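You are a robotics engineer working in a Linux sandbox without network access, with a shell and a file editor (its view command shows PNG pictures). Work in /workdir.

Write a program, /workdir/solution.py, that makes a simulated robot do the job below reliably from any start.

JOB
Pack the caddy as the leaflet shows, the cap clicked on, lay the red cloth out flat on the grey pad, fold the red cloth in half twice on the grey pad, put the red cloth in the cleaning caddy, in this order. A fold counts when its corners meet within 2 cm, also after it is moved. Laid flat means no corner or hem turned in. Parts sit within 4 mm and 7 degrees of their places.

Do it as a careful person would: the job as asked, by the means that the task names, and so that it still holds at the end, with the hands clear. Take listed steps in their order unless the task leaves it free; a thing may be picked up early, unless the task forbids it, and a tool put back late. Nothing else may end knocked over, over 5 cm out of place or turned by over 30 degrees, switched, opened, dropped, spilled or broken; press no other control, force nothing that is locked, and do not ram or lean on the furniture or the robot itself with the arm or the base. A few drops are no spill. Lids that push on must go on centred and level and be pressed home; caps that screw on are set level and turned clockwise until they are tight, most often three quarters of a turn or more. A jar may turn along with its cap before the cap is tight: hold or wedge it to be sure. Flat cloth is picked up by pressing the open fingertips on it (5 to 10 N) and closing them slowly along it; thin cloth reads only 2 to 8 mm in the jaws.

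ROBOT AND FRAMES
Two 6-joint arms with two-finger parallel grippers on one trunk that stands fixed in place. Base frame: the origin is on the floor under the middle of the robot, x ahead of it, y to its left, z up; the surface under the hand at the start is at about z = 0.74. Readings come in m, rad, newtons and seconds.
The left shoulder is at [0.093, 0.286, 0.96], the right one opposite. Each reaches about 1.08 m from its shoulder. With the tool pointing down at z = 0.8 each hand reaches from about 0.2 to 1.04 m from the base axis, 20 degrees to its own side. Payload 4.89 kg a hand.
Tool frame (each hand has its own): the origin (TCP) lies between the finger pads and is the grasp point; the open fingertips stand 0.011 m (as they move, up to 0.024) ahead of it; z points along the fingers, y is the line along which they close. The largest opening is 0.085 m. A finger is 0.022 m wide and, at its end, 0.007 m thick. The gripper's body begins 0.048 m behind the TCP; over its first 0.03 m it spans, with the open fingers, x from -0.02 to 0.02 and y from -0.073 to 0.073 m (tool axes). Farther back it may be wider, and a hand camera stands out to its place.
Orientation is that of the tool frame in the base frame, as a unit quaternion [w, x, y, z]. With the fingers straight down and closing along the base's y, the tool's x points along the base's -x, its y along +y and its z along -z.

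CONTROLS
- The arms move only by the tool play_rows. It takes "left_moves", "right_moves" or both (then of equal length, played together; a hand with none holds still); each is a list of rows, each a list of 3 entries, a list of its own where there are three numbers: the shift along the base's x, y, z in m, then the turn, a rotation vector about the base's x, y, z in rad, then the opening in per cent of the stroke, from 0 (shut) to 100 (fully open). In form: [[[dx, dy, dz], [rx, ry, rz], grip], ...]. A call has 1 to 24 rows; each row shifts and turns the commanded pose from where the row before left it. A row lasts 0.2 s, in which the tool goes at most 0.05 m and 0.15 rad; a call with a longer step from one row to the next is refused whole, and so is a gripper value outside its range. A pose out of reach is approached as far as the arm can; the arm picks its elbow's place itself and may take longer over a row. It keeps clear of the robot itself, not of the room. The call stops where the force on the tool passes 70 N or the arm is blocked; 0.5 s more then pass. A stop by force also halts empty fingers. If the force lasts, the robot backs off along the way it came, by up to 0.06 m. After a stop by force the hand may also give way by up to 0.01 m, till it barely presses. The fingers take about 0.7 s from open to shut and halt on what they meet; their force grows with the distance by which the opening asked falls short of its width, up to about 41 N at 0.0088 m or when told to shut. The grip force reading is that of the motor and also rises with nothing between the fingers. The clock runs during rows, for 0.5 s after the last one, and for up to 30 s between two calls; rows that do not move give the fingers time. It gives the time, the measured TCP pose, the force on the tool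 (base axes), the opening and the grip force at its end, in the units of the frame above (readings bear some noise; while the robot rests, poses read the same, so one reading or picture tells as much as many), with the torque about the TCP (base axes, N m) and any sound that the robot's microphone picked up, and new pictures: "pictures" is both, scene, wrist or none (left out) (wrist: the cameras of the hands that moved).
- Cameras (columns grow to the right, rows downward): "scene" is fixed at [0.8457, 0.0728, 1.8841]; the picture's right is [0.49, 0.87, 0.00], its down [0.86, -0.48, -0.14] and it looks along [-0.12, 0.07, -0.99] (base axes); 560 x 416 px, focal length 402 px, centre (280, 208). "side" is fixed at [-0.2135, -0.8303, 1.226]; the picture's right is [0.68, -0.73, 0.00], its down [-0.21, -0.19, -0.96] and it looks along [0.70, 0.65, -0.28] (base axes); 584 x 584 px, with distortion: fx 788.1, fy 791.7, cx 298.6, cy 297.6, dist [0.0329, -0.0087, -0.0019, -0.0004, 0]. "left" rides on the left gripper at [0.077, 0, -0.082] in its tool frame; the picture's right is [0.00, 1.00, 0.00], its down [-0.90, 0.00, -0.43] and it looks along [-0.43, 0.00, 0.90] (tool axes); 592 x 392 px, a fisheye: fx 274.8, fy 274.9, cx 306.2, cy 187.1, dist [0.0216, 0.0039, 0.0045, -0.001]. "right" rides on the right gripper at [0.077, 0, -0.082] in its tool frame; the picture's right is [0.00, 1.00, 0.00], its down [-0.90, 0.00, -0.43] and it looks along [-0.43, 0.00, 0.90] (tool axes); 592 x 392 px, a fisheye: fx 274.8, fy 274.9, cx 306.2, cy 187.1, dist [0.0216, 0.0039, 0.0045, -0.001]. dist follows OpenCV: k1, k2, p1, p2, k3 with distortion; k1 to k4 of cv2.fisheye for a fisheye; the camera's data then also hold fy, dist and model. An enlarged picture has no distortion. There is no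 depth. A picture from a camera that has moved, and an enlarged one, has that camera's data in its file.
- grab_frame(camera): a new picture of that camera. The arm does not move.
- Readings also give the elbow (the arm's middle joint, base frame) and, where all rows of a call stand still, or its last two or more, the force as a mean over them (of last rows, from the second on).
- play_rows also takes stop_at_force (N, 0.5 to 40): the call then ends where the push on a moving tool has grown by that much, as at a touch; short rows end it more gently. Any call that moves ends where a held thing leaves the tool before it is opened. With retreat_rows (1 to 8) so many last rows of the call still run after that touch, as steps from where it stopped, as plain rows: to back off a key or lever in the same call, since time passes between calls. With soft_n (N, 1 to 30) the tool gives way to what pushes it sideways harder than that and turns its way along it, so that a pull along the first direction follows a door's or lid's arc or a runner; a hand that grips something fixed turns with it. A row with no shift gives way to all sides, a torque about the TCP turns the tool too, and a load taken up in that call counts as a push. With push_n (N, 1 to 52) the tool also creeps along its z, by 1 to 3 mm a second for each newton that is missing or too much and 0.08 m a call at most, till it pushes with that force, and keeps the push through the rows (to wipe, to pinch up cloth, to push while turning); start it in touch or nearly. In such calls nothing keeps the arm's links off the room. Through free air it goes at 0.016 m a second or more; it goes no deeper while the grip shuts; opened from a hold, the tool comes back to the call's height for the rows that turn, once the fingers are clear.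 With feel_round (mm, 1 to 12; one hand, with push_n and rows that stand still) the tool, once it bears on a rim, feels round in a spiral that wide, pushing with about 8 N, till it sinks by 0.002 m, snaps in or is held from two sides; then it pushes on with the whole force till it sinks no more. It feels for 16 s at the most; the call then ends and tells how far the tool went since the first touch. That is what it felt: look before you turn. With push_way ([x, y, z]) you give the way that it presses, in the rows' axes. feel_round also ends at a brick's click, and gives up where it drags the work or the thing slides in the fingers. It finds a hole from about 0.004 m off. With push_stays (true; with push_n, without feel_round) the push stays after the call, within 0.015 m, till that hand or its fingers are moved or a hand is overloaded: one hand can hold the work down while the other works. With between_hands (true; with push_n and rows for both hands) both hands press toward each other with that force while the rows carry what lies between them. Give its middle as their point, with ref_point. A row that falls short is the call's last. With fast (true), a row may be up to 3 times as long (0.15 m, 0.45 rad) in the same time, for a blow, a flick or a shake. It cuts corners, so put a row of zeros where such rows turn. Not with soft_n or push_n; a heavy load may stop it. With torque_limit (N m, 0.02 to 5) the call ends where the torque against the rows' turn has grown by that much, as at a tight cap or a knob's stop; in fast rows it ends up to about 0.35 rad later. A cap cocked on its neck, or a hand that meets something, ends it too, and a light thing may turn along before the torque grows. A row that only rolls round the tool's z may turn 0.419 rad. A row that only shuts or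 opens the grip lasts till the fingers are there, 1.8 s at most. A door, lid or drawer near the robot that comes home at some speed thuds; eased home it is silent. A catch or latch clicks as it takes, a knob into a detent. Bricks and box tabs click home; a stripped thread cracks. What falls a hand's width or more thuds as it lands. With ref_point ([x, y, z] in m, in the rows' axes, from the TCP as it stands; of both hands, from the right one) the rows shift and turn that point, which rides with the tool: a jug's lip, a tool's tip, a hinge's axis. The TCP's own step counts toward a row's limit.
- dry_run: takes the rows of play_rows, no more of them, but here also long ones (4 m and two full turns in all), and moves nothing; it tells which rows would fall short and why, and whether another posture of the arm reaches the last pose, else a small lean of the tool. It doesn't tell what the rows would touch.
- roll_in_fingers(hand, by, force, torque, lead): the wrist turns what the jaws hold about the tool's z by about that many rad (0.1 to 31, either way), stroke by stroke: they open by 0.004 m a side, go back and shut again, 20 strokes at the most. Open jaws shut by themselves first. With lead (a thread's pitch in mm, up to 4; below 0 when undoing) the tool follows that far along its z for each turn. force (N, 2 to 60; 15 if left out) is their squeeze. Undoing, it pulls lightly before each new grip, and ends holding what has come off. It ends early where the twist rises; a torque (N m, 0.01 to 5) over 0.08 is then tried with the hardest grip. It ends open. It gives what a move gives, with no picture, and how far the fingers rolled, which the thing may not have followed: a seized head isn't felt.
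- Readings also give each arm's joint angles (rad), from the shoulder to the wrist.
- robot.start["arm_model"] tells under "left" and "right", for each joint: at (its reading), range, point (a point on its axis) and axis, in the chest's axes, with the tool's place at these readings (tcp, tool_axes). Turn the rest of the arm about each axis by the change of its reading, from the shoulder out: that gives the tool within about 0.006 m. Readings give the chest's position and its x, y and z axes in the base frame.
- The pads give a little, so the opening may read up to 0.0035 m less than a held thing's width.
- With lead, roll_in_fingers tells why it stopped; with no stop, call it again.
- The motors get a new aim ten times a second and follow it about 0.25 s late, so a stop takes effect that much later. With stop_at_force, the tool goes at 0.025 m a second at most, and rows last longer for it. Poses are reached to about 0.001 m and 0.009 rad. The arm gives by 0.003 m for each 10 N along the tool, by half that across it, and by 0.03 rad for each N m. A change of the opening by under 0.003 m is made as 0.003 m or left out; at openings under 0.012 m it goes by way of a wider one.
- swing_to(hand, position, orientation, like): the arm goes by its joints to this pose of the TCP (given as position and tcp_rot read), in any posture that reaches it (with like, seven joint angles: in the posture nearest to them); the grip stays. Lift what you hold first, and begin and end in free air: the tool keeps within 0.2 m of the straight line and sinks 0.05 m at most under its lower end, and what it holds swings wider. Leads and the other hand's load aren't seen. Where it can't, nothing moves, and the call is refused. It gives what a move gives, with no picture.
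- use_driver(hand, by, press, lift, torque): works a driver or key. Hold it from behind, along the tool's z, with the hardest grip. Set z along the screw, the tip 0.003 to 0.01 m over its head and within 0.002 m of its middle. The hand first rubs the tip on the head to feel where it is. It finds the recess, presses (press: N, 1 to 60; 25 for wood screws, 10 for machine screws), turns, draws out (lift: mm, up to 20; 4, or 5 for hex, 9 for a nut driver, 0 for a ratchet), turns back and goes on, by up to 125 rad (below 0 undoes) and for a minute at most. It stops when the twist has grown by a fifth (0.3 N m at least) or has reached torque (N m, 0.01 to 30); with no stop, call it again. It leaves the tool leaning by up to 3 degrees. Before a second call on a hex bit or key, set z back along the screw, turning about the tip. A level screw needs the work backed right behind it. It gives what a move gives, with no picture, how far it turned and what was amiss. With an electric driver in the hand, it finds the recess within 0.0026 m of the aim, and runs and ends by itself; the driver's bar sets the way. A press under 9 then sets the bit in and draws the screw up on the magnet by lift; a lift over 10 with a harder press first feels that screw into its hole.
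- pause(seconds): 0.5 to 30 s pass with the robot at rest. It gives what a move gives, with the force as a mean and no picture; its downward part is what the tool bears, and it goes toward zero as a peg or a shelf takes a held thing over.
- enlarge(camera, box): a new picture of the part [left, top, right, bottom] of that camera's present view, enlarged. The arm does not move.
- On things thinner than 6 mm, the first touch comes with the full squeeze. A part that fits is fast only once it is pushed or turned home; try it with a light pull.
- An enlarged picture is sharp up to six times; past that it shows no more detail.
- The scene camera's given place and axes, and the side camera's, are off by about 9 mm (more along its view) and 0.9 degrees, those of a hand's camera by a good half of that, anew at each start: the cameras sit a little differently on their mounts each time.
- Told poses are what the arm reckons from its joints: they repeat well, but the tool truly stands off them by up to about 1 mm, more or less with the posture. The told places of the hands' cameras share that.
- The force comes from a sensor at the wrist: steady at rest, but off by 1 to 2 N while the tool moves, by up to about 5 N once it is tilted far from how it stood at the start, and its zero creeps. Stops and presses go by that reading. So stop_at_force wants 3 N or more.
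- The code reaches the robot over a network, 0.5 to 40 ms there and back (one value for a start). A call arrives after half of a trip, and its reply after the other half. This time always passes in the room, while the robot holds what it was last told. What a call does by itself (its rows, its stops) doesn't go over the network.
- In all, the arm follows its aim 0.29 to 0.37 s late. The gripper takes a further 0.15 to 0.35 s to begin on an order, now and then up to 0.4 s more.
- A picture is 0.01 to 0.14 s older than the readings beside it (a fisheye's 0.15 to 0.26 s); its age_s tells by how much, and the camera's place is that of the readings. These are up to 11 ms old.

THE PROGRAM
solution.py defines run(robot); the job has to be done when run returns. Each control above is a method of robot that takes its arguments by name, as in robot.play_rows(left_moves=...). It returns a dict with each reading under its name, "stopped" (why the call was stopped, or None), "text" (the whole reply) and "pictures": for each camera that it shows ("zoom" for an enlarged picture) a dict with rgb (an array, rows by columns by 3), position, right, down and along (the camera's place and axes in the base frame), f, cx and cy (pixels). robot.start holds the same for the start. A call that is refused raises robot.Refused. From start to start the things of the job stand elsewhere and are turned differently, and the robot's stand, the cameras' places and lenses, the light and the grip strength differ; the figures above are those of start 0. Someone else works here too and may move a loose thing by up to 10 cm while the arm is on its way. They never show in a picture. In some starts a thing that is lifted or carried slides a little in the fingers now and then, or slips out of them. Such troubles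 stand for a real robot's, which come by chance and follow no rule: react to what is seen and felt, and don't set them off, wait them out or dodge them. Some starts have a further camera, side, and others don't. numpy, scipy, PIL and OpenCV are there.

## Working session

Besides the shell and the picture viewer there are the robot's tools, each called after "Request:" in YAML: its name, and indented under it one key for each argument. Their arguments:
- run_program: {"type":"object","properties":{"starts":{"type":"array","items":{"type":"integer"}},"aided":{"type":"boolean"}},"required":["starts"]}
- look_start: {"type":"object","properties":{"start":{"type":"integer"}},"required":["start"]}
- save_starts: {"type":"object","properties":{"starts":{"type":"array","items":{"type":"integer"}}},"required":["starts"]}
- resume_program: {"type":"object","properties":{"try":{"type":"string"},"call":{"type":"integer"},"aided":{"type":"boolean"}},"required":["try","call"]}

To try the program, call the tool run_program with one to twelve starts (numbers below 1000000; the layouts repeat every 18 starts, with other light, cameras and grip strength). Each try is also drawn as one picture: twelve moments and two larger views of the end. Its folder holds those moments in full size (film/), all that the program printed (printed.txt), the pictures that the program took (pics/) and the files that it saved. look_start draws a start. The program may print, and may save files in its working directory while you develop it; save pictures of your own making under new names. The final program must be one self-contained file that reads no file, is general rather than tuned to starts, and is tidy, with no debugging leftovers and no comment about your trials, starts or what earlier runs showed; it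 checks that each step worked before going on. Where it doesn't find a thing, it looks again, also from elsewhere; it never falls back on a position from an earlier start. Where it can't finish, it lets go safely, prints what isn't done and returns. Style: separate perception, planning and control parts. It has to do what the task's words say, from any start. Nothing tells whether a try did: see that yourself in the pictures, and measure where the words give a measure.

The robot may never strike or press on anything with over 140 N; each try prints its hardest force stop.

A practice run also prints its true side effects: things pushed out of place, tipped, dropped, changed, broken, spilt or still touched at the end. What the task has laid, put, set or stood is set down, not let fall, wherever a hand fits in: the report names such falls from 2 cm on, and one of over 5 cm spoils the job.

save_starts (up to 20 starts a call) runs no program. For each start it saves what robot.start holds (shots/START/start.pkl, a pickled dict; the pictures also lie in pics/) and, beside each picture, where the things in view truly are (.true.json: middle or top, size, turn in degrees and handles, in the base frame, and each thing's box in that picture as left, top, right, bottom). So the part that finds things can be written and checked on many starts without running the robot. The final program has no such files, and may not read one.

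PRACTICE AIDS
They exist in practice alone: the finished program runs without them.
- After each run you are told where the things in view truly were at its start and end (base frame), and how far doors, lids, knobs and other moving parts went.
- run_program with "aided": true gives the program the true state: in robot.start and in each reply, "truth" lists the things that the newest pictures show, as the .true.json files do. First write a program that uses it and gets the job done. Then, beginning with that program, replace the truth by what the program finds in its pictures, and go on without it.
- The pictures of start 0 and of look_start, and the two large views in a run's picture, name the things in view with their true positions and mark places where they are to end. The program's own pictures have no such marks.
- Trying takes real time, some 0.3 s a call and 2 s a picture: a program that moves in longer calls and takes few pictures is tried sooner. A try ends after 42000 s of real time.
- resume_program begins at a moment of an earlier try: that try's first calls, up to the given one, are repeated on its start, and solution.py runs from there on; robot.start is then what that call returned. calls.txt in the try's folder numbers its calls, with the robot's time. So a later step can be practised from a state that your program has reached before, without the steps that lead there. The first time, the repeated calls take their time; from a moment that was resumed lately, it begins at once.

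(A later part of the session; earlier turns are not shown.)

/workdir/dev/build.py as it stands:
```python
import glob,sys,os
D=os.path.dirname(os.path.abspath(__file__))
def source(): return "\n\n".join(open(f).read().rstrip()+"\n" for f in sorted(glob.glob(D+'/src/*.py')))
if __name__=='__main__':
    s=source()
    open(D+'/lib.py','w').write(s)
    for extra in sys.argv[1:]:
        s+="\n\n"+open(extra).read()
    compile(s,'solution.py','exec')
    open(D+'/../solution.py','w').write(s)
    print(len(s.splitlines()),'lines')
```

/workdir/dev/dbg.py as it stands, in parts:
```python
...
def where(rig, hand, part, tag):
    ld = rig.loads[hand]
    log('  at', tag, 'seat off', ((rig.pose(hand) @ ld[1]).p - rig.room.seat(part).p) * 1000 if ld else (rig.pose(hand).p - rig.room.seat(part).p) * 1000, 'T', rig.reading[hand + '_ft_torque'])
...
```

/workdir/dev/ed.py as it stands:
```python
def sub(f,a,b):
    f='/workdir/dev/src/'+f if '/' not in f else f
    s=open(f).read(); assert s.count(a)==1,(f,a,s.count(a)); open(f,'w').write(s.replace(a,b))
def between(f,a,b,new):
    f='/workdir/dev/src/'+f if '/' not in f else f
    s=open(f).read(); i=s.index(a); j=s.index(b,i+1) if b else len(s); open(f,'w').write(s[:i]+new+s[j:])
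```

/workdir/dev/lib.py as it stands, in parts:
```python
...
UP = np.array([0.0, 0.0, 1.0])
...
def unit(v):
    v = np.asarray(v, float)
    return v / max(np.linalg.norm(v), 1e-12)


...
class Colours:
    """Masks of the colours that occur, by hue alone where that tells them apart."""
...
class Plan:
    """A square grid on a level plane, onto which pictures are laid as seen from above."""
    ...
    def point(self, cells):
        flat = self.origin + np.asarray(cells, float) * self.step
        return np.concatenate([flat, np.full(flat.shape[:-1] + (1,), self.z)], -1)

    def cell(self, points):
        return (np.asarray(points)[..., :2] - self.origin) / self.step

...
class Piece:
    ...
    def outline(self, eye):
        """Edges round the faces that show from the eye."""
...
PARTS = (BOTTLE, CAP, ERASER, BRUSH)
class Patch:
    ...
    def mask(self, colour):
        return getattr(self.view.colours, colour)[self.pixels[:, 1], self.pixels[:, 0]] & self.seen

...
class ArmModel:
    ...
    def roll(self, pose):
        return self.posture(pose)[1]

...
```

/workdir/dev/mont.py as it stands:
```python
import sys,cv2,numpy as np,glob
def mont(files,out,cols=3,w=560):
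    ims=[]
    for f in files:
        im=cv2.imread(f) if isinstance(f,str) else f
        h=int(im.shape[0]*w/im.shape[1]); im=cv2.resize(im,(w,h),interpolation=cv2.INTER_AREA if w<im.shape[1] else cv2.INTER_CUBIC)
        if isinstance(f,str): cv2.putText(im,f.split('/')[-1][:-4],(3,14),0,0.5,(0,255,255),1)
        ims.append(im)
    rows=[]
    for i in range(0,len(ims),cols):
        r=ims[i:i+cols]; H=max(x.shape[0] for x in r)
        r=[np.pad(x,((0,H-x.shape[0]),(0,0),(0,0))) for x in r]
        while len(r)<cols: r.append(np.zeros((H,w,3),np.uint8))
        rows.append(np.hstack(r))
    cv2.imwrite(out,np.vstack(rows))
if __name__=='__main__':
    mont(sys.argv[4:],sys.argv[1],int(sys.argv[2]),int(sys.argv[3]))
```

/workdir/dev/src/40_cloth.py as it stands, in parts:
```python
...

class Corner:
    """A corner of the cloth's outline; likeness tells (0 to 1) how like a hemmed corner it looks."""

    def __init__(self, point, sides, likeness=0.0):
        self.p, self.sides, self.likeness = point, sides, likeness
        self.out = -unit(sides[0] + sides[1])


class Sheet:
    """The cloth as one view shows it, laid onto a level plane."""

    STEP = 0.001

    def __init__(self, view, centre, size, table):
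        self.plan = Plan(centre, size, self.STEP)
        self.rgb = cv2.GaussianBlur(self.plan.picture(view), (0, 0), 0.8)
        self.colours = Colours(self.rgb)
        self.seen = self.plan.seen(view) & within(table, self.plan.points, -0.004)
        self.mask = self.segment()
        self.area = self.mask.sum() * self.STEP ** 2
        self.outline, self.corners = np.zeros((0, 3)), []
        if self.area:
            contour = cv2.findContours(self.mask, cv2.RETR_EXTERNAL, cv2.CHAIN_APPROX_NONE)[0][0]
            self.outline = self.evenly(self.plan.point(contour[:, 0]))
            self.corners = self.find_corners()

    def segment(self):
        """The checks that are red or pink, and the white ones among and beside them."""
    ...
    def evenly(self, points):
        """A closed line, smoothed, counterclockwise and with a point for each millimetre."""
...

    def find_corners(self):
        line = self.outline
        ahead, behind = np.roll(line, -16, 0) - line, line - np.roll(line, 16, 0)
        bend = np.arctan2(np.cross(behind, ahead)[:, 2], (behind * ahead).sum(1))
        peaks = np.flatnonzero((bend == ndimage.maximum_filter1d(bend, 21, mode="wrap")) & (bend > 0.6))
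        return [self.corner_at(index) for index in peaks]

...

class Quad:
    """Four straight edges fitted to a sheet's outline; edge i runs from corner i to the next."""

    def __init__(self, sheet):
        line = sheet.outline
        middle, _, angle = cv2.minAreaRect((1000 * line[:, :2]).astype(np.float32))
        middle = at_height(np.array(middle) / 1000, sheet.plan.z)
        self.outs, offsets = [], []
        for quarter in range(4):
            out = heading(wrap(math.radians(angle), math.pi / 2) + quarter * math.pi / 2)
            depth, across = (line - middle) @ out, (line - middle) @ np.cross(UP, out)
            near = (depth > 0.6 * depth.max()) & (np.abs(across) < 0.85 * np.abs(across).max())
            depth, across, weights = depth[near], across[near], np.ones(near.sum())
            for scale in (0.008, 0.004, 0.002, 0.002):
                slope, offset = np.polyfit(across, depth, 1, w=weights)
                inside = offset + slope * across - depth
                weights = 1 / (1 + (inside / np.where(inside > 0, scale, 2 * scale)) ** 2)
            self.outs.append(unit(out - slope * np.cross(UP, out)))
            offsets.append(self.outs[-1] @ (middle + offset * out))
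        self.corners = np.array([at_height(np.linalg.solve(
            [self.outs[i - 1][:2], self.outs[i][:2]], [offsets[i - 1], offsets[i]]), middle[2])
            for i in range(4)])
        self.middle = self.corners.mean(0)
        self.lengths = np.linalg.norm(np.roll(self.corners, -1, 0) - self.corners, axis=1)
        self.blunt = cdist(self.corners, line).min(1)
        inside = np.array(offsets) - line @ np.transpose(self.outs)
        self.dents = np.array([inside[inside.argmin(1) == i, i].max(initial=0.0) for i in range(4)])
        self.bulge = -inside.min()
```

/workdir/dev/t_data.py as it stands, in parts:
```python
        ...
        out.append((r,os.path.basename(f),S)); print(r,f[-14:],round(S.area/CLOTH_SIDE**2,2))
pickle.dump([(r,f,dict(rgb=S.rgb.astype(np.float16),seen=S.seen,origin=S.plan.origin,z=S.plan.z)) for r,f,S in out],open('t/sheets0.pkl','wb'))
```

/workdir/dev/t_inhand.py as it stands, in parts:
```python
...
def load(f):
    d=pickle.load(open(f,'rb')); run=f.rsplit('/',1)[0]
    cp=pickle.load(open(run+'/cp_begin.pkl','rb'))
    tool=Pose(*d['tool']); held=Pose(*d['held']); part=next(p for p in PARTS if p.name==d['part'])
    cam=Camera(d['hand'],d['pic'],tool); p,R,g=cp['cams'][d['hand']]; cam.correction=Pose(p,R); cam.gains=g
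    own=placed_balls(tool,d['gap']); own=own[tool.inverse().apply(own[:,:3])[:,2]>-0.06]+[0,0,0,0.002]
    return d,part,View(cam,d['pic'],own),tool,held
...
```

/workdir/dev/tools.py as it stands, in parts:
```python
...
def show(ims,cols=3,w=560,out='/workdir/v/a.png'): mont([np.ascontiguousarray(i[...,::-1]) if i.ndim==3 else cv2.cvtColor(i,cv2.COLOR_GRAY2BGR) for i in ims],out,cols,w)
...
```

View /workdir/v/a.png

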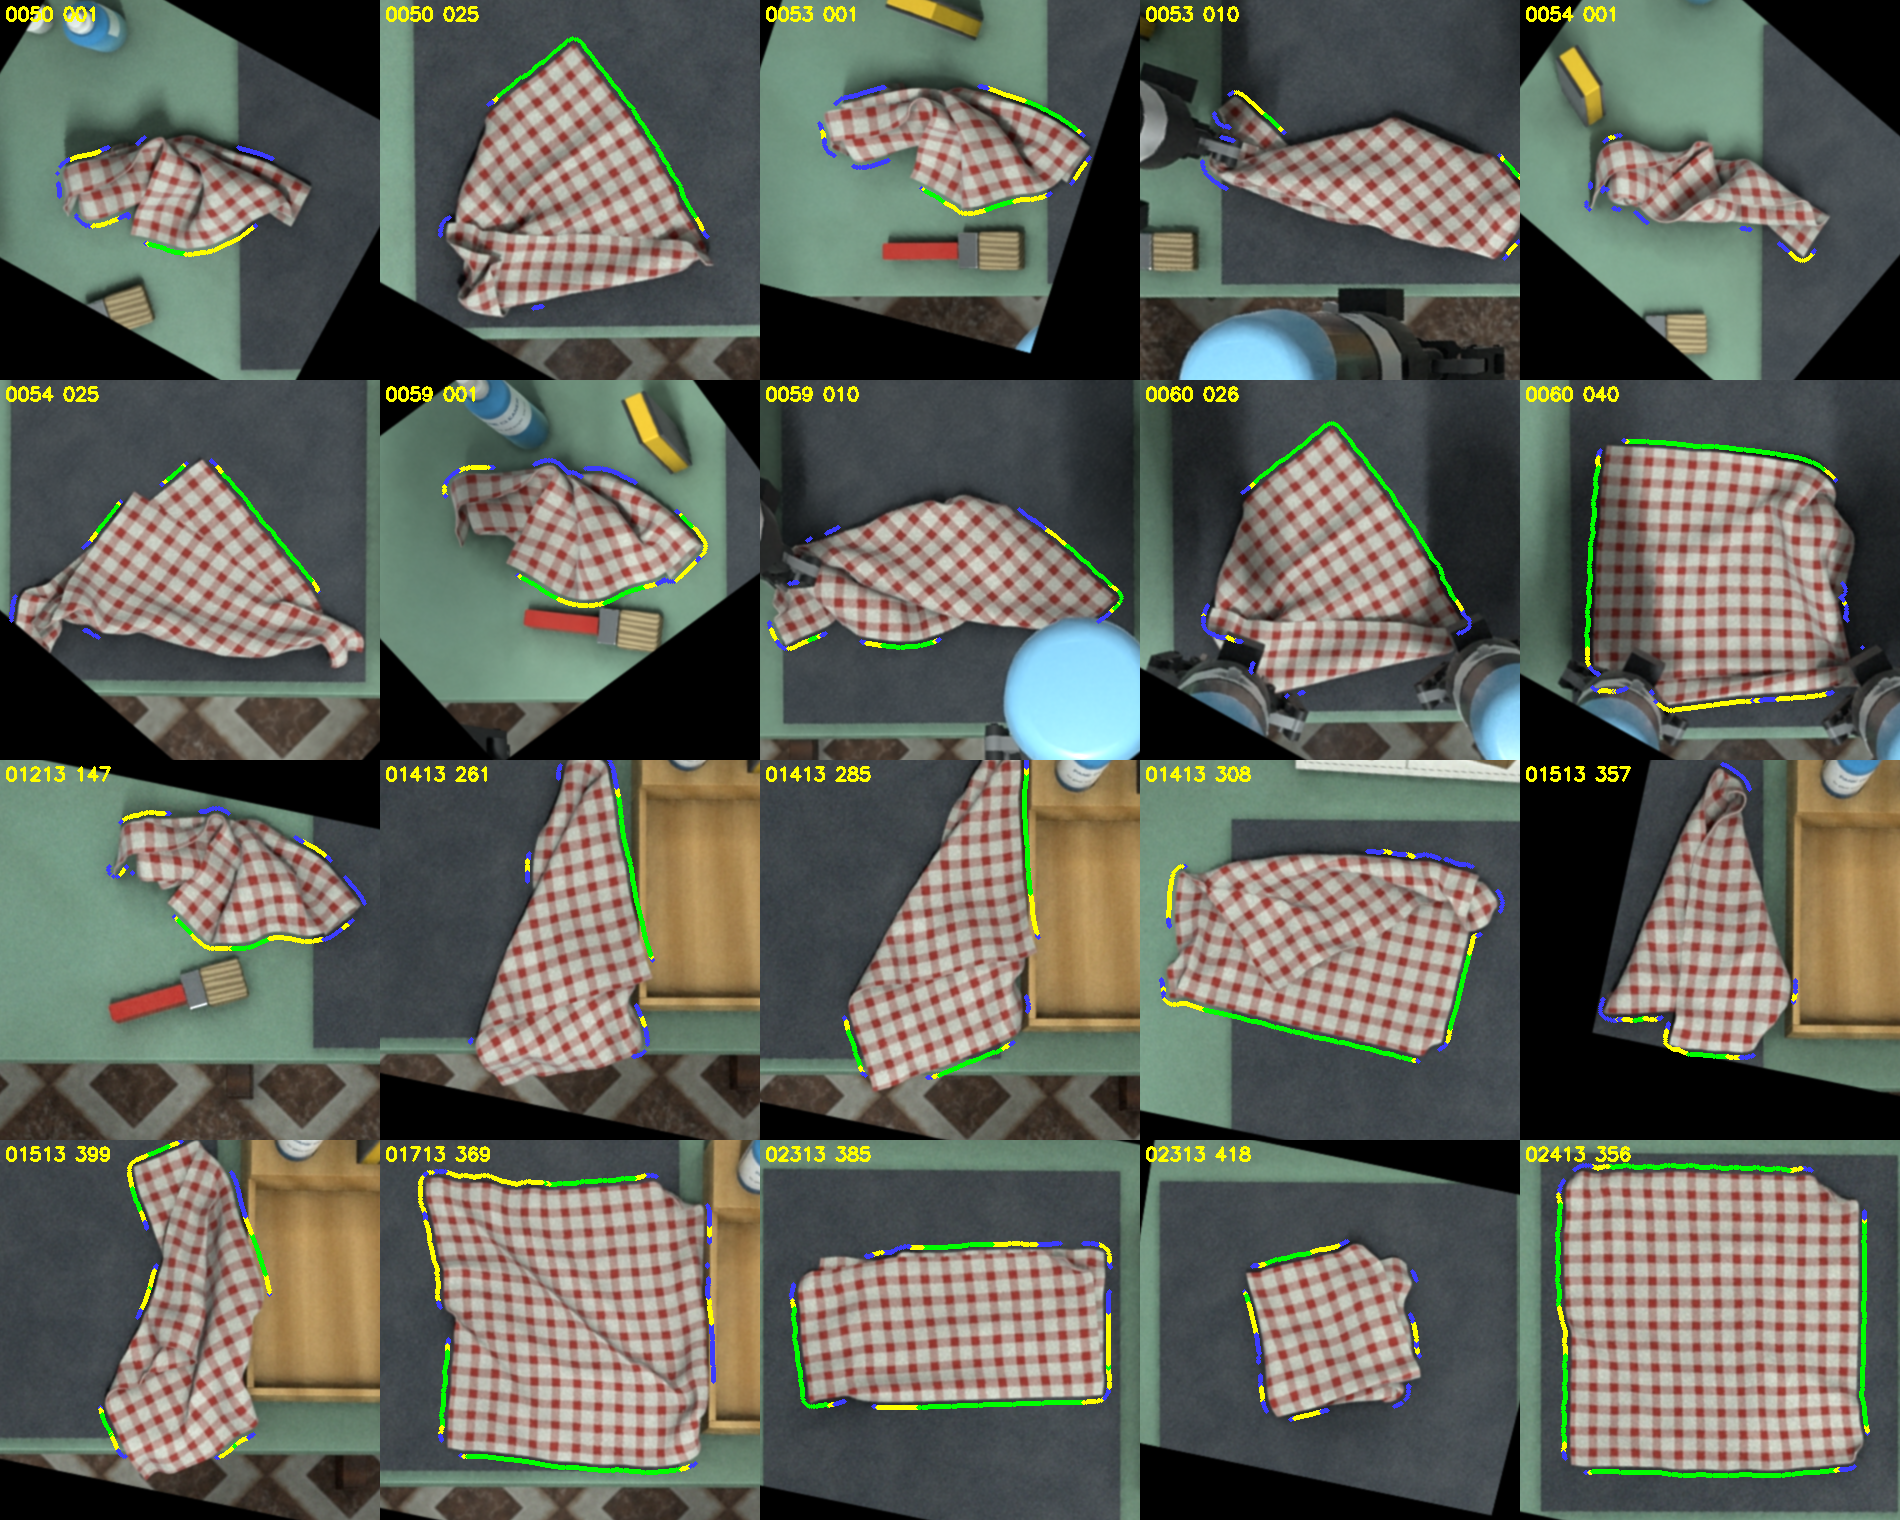

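```bash
cd /workdir/dev; cat > t_lay.py <<'E'
from tools import *
for s in range(18):
    T={}
    for f in glob.glob(f'/workdir/shots/{s}/pics/*.true.json'):
        for t in json.load(open(f))['things']: T.setdefault(t['name'],{}).update(t)
    m=np.array(T['red cloth']['centre']); pad=np.array(T['grey pad']['top'])
    print(s,pad[:2],'heap',(m-pad)[:2].round(2),*['%s %s'%(p.name.split()[-1],(np.array(T[p.name]['centre'])-m)[:2].round(2)) for p in PARTS], 'side' if glob.glob(f'/workdir/shots/{s}/pics/*side.png') else '')
E
python3 t_lay.py; sed -n 120,180p src/30_fixtures.py; grep -v '^overview' ../runs/023_start13/log.txt | cut -c1-220 | sed -n 1,75p
```

```text
0 [0.78  0.015] heap [0.01 0.25] bottle [0.15 0.06] cap [0.16 0.12] eraser [0.3  0.12] brush [-0.14  0.08] side
1 [ 0.78  -0.135] heap [-0.01  0.29] bottle [ 0.11 -0.03] cap [0.24 0.06] eraser [0.13 0.07] brush [-0.12 -0.01] side
2 [ 0.78  -0.035] heap [-0.    0.35] bottle [ 0.13 -0.09] cap [0.08 0.08] eraser [0.14 0.01] brush [-0.13 -0.1 ] side
3 [ 0.78  -0.035] heap [-0.03  0.28] bottle [0.18 0.1 ] cap [0.19 0.03] eraser [ 0.11 -0.01] brush [-0.12 -0.01] side
4 [0.78  0.015] heap [0.01 0.26] bottle [ 0.21 -0.01] cap [0.08 0.19] eraser [0.09 0.1 ] brush [-0.15  0.05] side
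5 [ 0.83  -0.085] heap [-0.03  0.28] bottle [0.17 0.08] cap [ 0.1  -0.06] eraser [ 0.14 -0.01] brush [-0.09  0.06] side
6 [ 0.83  -0.085] heap [0.02 0.34] bottle [ 0.09 -0.06] cap [0.07 0.13] eraser [0.11 0.02] brush [-0.14 -0.04] side
7 [0.78  0.015] heap [-0.02  0.28] bottle [ 0.1  -0.03] cap [0.11 0.11] eraser [0.22 0.09] brush [-0.1   0.01] side
8 [ 0.78  -0.035] heap [-0.02  0.27] bottle [0.22 0.  ] cap [0.15 0.07] eraser [ 0.13 -0.05] brush [-0.12  0.05] side
9 [ 0.78  -0.035] heap [-0.01  0.34] bottle [0.1  0.04] cap [0.23 0.02] eraser [ 0.07 -0.11] brush [-0.11 -0.03] side
10 [0.78  0.015] heap [0.03 0.24] bottle [0.1  0.12] cap [-0.07  0.19] eraser [0.2  0.08] brush [-0.17  0.01] side
11 [0.78  0.065] heap [-0.02  0.36] bottle [ 0.16 -0.04] cap [0.19 0.03] eraser [ 0.09 -0.07] brush [-0.11 -0.08] side
12 [ 0.78  -0.035] heap [-0.02  0.31] bottle [0.17 0.13] cap [ 0.09 -0.04] eraser [ 0.18 -0.08] brush [-0.09 -0.06] side
13 [ 0.78  -0.035] heap [-0.    0.27] bottle [ 0.07 -0.04] cap [0.18 0.15] eraser [0.17 0.03] brush [-0.12  0.04] side
14 [0.78  0.065] heap [-0.01  0.26] bottle [0.2  0.01] cap [0.08 0.15] eraser [ 0.11 -0.01] brush [-0.1  -0.01] side
15 [ 0.78  -0.135] heap [0.01 0.28] bottle [0.11 0.04] cap [ 0.14 -0.05] eraser [0.08 0.18] brush [-0.12 -0.  ] side
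16 [ 0.78  -0.035] heap [-0.03  0.3 ] bottle [0.19 0.04] cap [0.18 0.1 ] eraser [ 0.13 -0.04] brush [-0.1   0.03] side
17 [ 0.83  -0.035] heap [0.01 0.29] bottle [ 0.1 -0. ] cap [0.21 0.03] eraser [0.1  0.07] brush [-0.13 -0.02] side
    def boxes(cls, pose):
        (length, width), wall, high = cls.SIZE, cls.WALL, cls.WALL_HEIGHT
        shapes = [((0.105, 0, cls.HEIGHT / 2), (cls.BLOCK, width, cls.HEIGHT)),
                  (((wall - length) / 2, 0, high / 2), (wall, width, high)),
                  ((0, (width - wall) / 2, high / 2), (length, wall, high)),
                  ((0, (wall - width) / 2, high / 2), (length, wall, high))]
        return [Box(pose @ Pose(middle), size) for middle, size in shapes]


def spot_leaflet(view, pad):
    """A box round the leaflet, which leans back from its lower edge behind the pad."""
    plan = Plan(pad.apply([0.3, 0.0, -Pad.THICKNESS]), (0.4, 1.1), 0.004)
    colours = Colours(plan.picture(view))
    white = colours.grey & (colours.level > 1.45 * np.median(colours.level[colours.green]))
    white = cv2.morphologyEx(white.astype(np.uint8), cv2.MORPH_CLOSE, np.ones((3, 3)))
    labels, count = ndimage.label(white)
    sizes = np.bincount(labels.ravel(), minlength=2)[1:]
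    foot, yaw, width = pad.apply([Pad.SIDE / 2, 0.0, 0.0]), 0.0, 0.7
    if count and sizes.max() * plan.step ** 2 > 0.01:
        sheet = labels == 1 + sizes.argmax()
        rows = np.flatnonzero(sheet.any(1))
        front = plan.point(np.column_stack([sheet[rows].argmax(1), rows]))
        best = 0
        for angle in np.radians(np.arange(-35, 36, 1.0)):
            depth = front @ heading(angle)
            near = depth < np.sort(depth)[4] + 0.007
            if near.sum() > max(best, 40):
                best, side = near.sum(), front[near] @ heading(angle + math.pi / 2)
                foot = (np.sort(depth)[4] * heading(angle)
                        + (side.min() + side.max()) / 2 * heading(angle + math.pi / 2))
                yaw, width = angle, np.ptp(side) + 0.02
    leaning = Pose(at_height(foot, plan.z), turn(UP * yaw) @ turn([0.0, 0.55, 0.0]))
    return Box(leaning @ Pose([0.05, 0.0, 0.16]), (0.1, width, 0.38))


def spot_table(view, table):
    """The outline of the green table, as far as the view shows it."""
    plan = Plan(at_height(WORK_AREA[0], table), WORK_AREA[1], 0.005)
    green = Colours(plan.picture(view)).green & plan.seen(view)
    green = cv2.morphologyEx(green.astype(np.uint8), cv2.MORPH_OPEN, np.ones((5, 5)))
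    labels, _ = ndimage.label(green)
    large = np.flatnonzero(np.bincount(labels.ravel()) * plan.step ** 2 > 0.02)
    return ConvexHull(plan.points[np.isin(labels, large) & (labels > 0)][:, :2]).equations


def within(outline, points, margin=0.0):
    return (np.asarray(points)[..., :2] @ outline[:, :2].T + outline[:, 2] < margin).all(-1)


def spot_heap(view, table, outline):
    """A box round the cloth, however it lies."""
    plan = Plan(at_height(WORK_AREA[0], table + 0.015), WORK_AREA[1], 0.005)
    pink = Colours(plan.picture(view)).pink & plan.seen(view) & within(outline, plan.points)
    labels, _ = ndimage.label(cv2.morphologyEx(pink.astype(np.uint8), cv2.MORPH_CLOSE, np.ones((5, 5))))
    sizes = np.bincount(labels.ravel(), minlength=2)[1:]
    if sizes.max() * plan.step ** 2 < 0.005:
        return None
    cells = np.argwhere(labels == 1 + sizes.argmax())[:, ::-1].astype(np.float32)
    middle, size, angle = cv2.minAreaRect(cells)
    return Box(Pose(at_height(plan.point(middle), table + 0.03), turn(UP * math.radians(angle))),
               np.append(np.array(size) * plan.step, 0.06))
    t510.4 1  l [0.9073 0.0816 0.7722] gap 15.6 gf 0 F [-0.3  0.7  1.3] r [ 0.9065 -0.1517  0.7724] gap 16.3 gf 0 F [ 0.1  0.1 -0.1]  
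    t512.3 6  l [0.9406 0.1161 0.7732] gap 15.6 gf 0 F [0.2 0.1 0.3] r [ 0.942  -0.1863  0.7721] gap 16.3 gf 0 F [ 0.  -0.6 -0.2]  
    t513.4 1  l [0.9416 0.116  0.8033] gap 15.6 gf 0 F [-1.   0.5  0.4] r [ 0.9422 -0.1875  0.8018] gap 16.3 gf 0 F [ 0.  -0.7 -0.4]  
    t518.5 22  l [0.4508 0.5012 1.0496] gap 15.6 gf 0 F [0.1 0.9 1.3]  
    t524.0 24  r [ 0.4494 -0.4994  1.05  ] gap 16.3 gf 0 F [-0.3 -1.2 -0.6]  
SHEET 1 laid area 0.906 true 0.91 [[0.942, 0.101, 0.745], [0.676, 0.077, 0.747], [0.687, -0.197, 0.766], [0.918, -0.158, 0.765]] chosen [] real 141
  QUAD [[952, -185], [948, 116], [670, 73], [672, -209]] len [301. 281. 282. 282.] blunt [20. 17.  7. 15.] dents [19. 14. 10. 18.] bulge 4
cost 4.898587196589426e-16 [(array([0.8088, 0.0775, 0.7456]), -1.5588894428471876, array([0., 0., 0.])), (array([ 0.8118, -0.1799,  0.7456]), -1.5588894428471876, array([0., 0., 0.]))]
    t530.6 15  r [ 0.8109 -0.1792  0.819 ] gap 40.3 gf 0 F [-0.2 -0.5 -0.8]  
    t534.8 17  l [0.8079 0.0778 0.8207] gap 39.6 gf 0 F [-0.5  0.4  1.1]  
    t537.3 5 {'stop_at_force': 5.0} l [0.8087 0.0779 0.7747] gap 39.6 gf 0 F [0.1 1.  1.5]  
    t539.4 7 {'push_n': 7.0} l [0.8092 0.0777 0.7687] gap 40.1 gf 1 F [-0.4  0.9  5.6]  
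  press left F 5.6 off -13 z 0.7468
    t541.9 5 {'stop_at_force': 5.0} r [ 0.8116 -0.1802  0.7748] gap 40.3 gf 0 F [-0.6 -1.   0.2]  
    t543.9 7 {'push_n': 7.0} r [ 0.8121 -0.18    0.7682] gap 40.3 gf 1 F [-1.7 -1.4  6.6]  
  press right F 6.6 off -14 z 0.7464
    t552.4 8  l [0.81   0.0771 0.7714] gap 4.1 gf 6 F [1.2 0.1 6.2] r [ 0.8135 -0.1795  0.7704] gap 3.1 gf 3 F [1.5 0.2 7. ]  
  shut [(0.0041, 5.7), (0.0031, 3.0)]
    t554.0 1  l [0.8081 0.0781 0.7865] gap 2.4 gf 31 F [0.2 0.  1.3] r [ 0.8099 -0.1798  0.7859] gap 2.4 gf 31 F [-0.3  0.  -0.6]  
  PINCHED l gap 2.4 gf 31 corner0 in tool [ 24. 108.  17.] r gap 2.4 gf 31 corner3 in tool [22. 92. -3.] lean [0.0, 0.0]
    t557.5 8  l [0.8082 0.0769 0.9141] gap 2.4 gf 31 F [-0.7 -0.2  0.8] r [ 0.8121 -0.1799  0.9148] gap 2.4 gf 30 F [ 0.3 -0.2 -0.9]  
  HUNG span 0.000 l gap 2.4 gf 31 corner0 in tool [ 21.   2. 116.] r gap 2.4 gf 30 corner3 in tool [ 21.  28. 104.] [array([-0.7, -0.2,  0.8]), array([ 0.3, -0.2, -0.9])]
    t559.4 5  l [0.926  0.0805 0.9151] gap 2.4 gf 30 F [-1.3 -0.2  0.4] r [ 0.9307 -0.1789  0.914 ] gap 2.4 gf 30 F [ 0.  -0.3 -0.9]  
    t563.4 16  l [0.7273 0.0769 0.7709] gap 1.9 gf 31 F [-0.5 -1.   0.9] r [ 0.7314 -0.1809  0.7707] gap 2.4 gf 31 F [ 1.2 -3.6 -2.1]  
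  HUNG span 0.000 l gap 1.9 gf 31 corner0 in tool [26. 81. 80.] r gap 2.4 gf 31 corner3 in tool [20. 91. 52.] [array([-0.5, -1. ,  0.9]), array([ 1.2, -3.6, -2.1])]
  CORNERS down t564 0.48 [[856, 105, 745], [869, 85, 745], [876, -196, 745], [849, -159, 772]]
    t565.7 1  l [0.7273 0.0772 0.7711] gap 22.3 gf 0 F [-0.7  0.8  2.6] r [ 0.7314 -0.1808  0.7716] gap 22.3 gf 0 F [ 1.6 -4.5 -0.4]  
    t567.6 6  l [0.6839 0.0758 0.7706] gap 22.3 gf 0 F [0.1 1.2 2.5] r [ 0.6867 -0.1819  0.7703] gap 22.8 gf 0 F [ 2.5 -4.4 -0.5]  
    t568.5 1  l [0.6828 0.0757 0.8101] gap 22.1 gf 0 F [-1.7 -0.2  0.2] r [ 0.6856 -0.1809  0.8103] gap 22.3 gf 0 F [ 1.1 -4.  -2.6]  
    t573.6 16  l [0.4498 0.4999 1.0505] gap 22.1 gf 0 F [-0.2  0.   0.5]  
    t577.5 16  r [ 0.4507 -0.4994  1.05  ] gap 22.3 gf 0 F [ 0.5 -0.5 -0.2]  
SHEET 4 fold1 area 0.495 true 0.5 [[0.849, 0.105, 0.745], [0.868, 0.086, 0.745], [0.876, -0.196, 0.745], [0.85, -0.158, 0.772]] chosen [] real 570
  QUAD [[882, -198], [869, 110], [726, 98], [733, -195]] len [307. 143. 293. 149.] blunt [ 6. 19.  3.  2.] dents [14. 13.  7.  3.] bulge 2
pairs 01 27 12 282 23 53 30 264 02 302 13 246
  HUNG span 0.000 l gap 22.1 gf 0 corner0 in tool [-400. -393.  282.] r gap 22.3 gf 0 corner3 in tool [-399.  342.  253.] [array([ 0. , -0.1,  0.3]), array([ 0.6, -0.4, -0.1])]
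cost 2.188799999999996 [(array([ 0.7466, -0.0479,  0.7456]), 0.03189598217530154, array([ 0.0179, -0.5597, -0.    ])), (array([ 0.8585, -0.0445,  0.7456]), 0.03189598217530154, array([-0.0026,  0.08  ,  0.    ]))]
    t583.9 18  r [ 0.8597 -0.0441  0.8198] gap 45.1 gf 0 F [-0.3 -0.5  0.1]  
    t588.3 18  l [ 0.7334 -0.0491  0.8198] gap 45.1 gf 0 F [-1.1  0.7  0.6]  
    t590.7 5 {'stop_at_force': 5.0} l [ 0.7345 -0.0484  0.7761] gap 45.1 gf 0 F [-1.4  0.   0.4]  
    t592.8 7 {'push_n': 7.0} l [ 0.7381 -0.0483  0.7701] gap 45.1 gf 0 F [-1.5  0.   1.3]  
  press left F 1.3 off -40 z 0.7522
    t595.2 5 {'stop_at_force': 5.0} r [ 0.8603 -0.044   0.7752] gap 45.1 gf 0 F [-0.1 -0.7  0.3]  
    t597.3 7 {'push_n': 7.0} r [ 0.8602 -0.0442  0.7688] gap 45.6 gf 1 F [ 0.3 -0.8  7.1]  
  press right F 7.1 off 3 z 0.7478
    t615.6 9  l [ 0.7385 -0.0485  0.7718] gap 4.8 gf 6 F [-0.6  0.3  1.4] r [ 0.8599 -0.0449  0.7717] gap 3.1 gf 31 F [-0.9 -2.1  7.5]  
  shut [(0.0048, 6.3), (0.0031, 31.2)]
    t616.5 1  l [ 0.7344 -0.0481  0.7897] gap 4.3 gf 5 F [0.4 0.  1.5] r [ 0.8595 -0.0438  0.7853] gap 3.1 gf 30 F [-1.3 -0.4  0. ]  
  PINCHED l gap 4.3 gf 6 corner3 in tool [-91. -89.  55.] r gap 3.1 gf 31 corner3 in tool [  5. -90.  -8.] lean [0.56, 0.08]
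    t620.0 8  l [ 0.7338 -0.0482  0.9152] gap 4.3 gf 5 F [0.3 0.2 0.5] r [ 0.8593 -0.0449  0.9153] gap 3.1 gf 30 F [-2.4 -0.8 -0.6]  
  HUNG span 0.000 l gap 4.3 gf 5 corner3 in tool [-39. -44. 134.] r gap 3.1 gf 30 corner3 in tool [  3. -44.  89.] [array([0.3, 0.2, 0.5]), array([-2.4, -0.8, -0.6])]
    t621.7 5  l [ 0.7379 -0.169   0.9161] gap 4.3 gf 5 F [ 1.2  1.  -0.3] r [ 0.8645 -0.1656  0.9143] gap 3.1 gf 31 F [-2.9  0.4  0.2]  
    t625.6 16  l [0.7296 0.0181 0.7772] gap 4.3 gf 6 F [ 2.1 -0.6  0.7] r [0.8565 0.0226 0.7778] gap 3.1 gf 31 F [-3.5 -1.   1.5]  
  HUNG span 0.000 l gap 4.3 gf 6 corner0 in tool [-78. -91.  75.] r gap 3.1 gf 31 corner0 in tool [  6. -92.   9.] [array([ 2.1, -0.6,  0.7]), array([-3.5, -1. ,  1.5])]
  CORNERS down t627 0.22 [[854, -70, 745], [876, -99, 745], [875, -101, 745], [874, -78, 780]]
    t628.2 1  l [0.7295 0.0181 0.777 ] gap 21.6 gf 0 F [-1.4 -0.5  0.7] r [0.8573 0.0223 0.7767] gap 22.1 gf 0 F [-0.5 -0.7 -0.1]  
    t630.1 6  l [0.7278 0.0609 0.7771] gap 21.6 gf 0 F [-0.4 -0.6  0.6] r [0.8537 0.0641 0.7777] gap 22.1 gf 0 F [-0.3 -1.5 -0.5]  
    t631.0 1  l [0.7271 0.0619 0.8161] gap 21.6 gf 0 F [-1.7 -0.3  0.6] r [0.8538 0.0644 0.816 ] gap 22.1 gf 0 F [ 0.2 -0.9 -0.3]  
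    t635.9 15  l [0.4504 0.4992 1.0503] gap 21.6 gf 0 F [-0.2  0.5  0.9]  
    t640.6 20  r [ 0.4489 -0.4991  1.0497] gap 22.1 gf 0 F [-0.5 -0.6  0. ]  
SHEET 8 fold2 area 0.249 true 0.25 [[0.853, -0.069, 0.745], [0.877, -0.099, 0.745], [0.876, -0.102, 0.745], [0.879, -0.055, 0.78]] chosen [] real 1136
  QUAD [[904, -98], [868, 53], [728, 30], [748, -114]] len [155. 142. 146. 157.] blunt [22.  0.  3. 15.] dents [19.  3. 13. 17.] bulge 6
pairs 01 38 12 3 23 59 30 46 02 40 13 56
```

```bash
cd /workdir/dev; cp -r src /workdir/v/src_ctx4; python3 - <<'E'
from ed import *
between('40_cloth.py','class Corner:','class Sheet:','''class Edge:
    """A stretch of the cloth's outline, with a point for each millimetre and the cloth on its left."""

    def __init__(self, line, merit=0.0):
        self.line, self.merit = line, merit
        self.length = Sheet.STEP * (len(line) - 1)

    def at(self, run):
        """The point this far along, and the way out of the cloth there."""
        index = int(np.clip(run / Sheet.STEP, 0, len(self.line) - 1))
        near = self.line[max(index - 22, 0):index + 23]
        return self.line[index], np.cross(unit(near[-1] - near[0]), UP)


''')
sub('40_cloth.py','''        self.outline, self.corners = np.zeros((0, 3)), []
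''','''        self.outline = np.zeros((0, 3))
''')
sub('40_cloth.py','''            self.corners = self.find_corners()
''','')
between('40_cloth.py','    def find_corners(self):','class Quad:','''    def bends(self, reach=16):
        """By how much the outline turns left round each of its points."""
        line = self.outline
        ahead, behind = np.roll(line, -reach, 0) - line, line - np.roll(line, reach, 0)
        return np.arctan2(np.cross(behind, ahead)[:, 2], (behind * ahead).sum(1))

    def alignment(self):
        """0 to 1 for each point of the outline: how well the checks run along it, as at a hem."""
        line = ndimage.gaussian_filter1d(self.outline, 6, axis=0, mode="wrap")
        inward = np.cross(UP, np.roll(line, -1, 0) - np.roll(line, 1, 0))
        inward /= np.linalg.norm(inward, axis=1, keepdims=True)
        cells = self.plan.cell(line[:, None] + np.arange(0.003, 0.0245, self.STEP)[:, None] * inward[:, None])
        strip = cv2.remap(self.colours.redness.astype(np.float32), *np.float32(cells.transpose(2, 0, 1)),
                          cv2.INTER_LINEAR)

        def along(values):
            return ndimage.uniform_filter1d(values, 43, axis=0, mode="wrap")

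        base = along(strip).mean(1) ** 2
        stripes = along(strip).var(1) * np.maximum(along(strip.mean(1) ** 2) - base, 0.0)
        return 2 * np.sqrt(stripes) / (along((strip ** 2).mean(1)) - base + 1e-9)

    def hems(self):
        """Stretches of the outline that are hems rather than folds, the best first."""
        count, bends = len(self.outline), self.bends()
        peaks = (bends == ndimage.maximum_filter1d(bends, 21, mode="wrap")) & (bends > 0.55)
        worth = np.clip(self.alignment() - 0.55, -0.2, 0.25) / 0.25
        worth[peaks & (bends > 1.15) | (bends < -1.0)] = -count
        line, peaks, hems = np.vstack([self.outline] * 3), np.flatnonzero(np.tile(peaks, 3)), []
        first, size = np.meshgrid(np.arange(count, 2 * count, 2), np.arange(60, min(300, count // 2), 2))
        early, late = line[first + 30] - line[first], line[first + size] - line[first + size - 30]
        straight = (early * late).sum(-1) > 0.15 * (early ** 2).sum(-1)
        while first.size:
            total = np.cumsum(np.tile(worth, 3))
            merits = np.where(straight, total[first + size] - total[first - 1], 0.0)
            if merits.max() < 25:
                break
            a, b = first.flat[merits.argmax()], (first + size).flat[merits.argmax()]
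            worth[np.arange(a, b) % count] = -count
            a = min(peaks[(peaks > a - 36) & (peaks < a + 10)], key=lambda i: abs(i - a), default=a)
            b = min(peaks[(peaks < b + 36) & (peaks > b - 10)], key=lambda i: abs(i - b), default=b)
            hems.append(Edge(line[a:b + 1], self.STEP * merits.max()))
        return hems

    def ends(self, way):
        """Where the cloth's outline lies farthest against and along a direction."""
        depth = ndimage.gaussian_filter1d(self.outline @ way, 8, mode="wrap")
        return self.outline[depth.argmin()], self.outline[depth.argmax()]

    def depth(self, points):
        """How far inside the outline the points lie; below zero outside."""
        cells = np.clip(self.plan.cell(points).round().astype(int), 0, len(self.mask) - 1)
        return (np.where(self.mask[cells[:, 1], cells[:, 0]] > 0, 1.0, -1.0)
                * cdist(np.asarray(points)[:, :2], self.outline[:, :2]).min(1))


''')
E
python3 build.py; cat > t_hem.py <<'E'
from tools import *
def rebuild(d):
    S=Sheet.__new__(Sheet); n=d['rgb'].shape[0]
    S.plan=Plan(np.array([*(d['origin']+(n-1)*0.0005),d['z']]),n*0.001,0.001); S.rgb=d['rgb'].astype(np.float32); S.seen=d['seen']; S.colours=Colours(S.rgb)
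    S.mask=S.segment(); S.area=S.mask.sum()*1e-6
    contour=cv2.findContours(S.mask,cv2.RETR_EXTERNAL,cv2.CHAIN_APPROX_NONE)[0][0]
    S.outline=S.evenly(S.plan.point(contour[:,0])); return S
def picture(S,txt,crop=60):
    im=np.clip(S.rgb*200/np.percentile(S.rgb[S.mask>0],95),0,255).astype(np.uint8).copy(); H=S.hems()
    for e,col in zip(H,[(0,255,0),(255,255,0),(60,60,255),(255,0,255),(255,0,255)]):
        cv2.polylines(im,[S.plan.cell(e.line).round().astype(np.int32)],False,col,2)
    im=np.ascontiguousarray(im.transpose(1,0,2)[::-1,::-1][crop:-crop,crop:-crop]); cv2.putText(im,txt+' '+' '.join('%.0f/%.0f'%(1000*e.length,1000*e.merit) for e in H[:3]),(5,20),0,0.5,(255,255,0),2); return im
if __name__=='__main__':
    D=pickle.load(open('t/sheets0.pkl','rb'))
    show([picture(rebuild(D[i][2]),str(i)) for i in (0,1,2,4,5,6,10,24,25,26,27,12,13,14,16,17,19,20,21,22)],5,340)
E
python3 t_hem.py
```

```text
2279 lines
```

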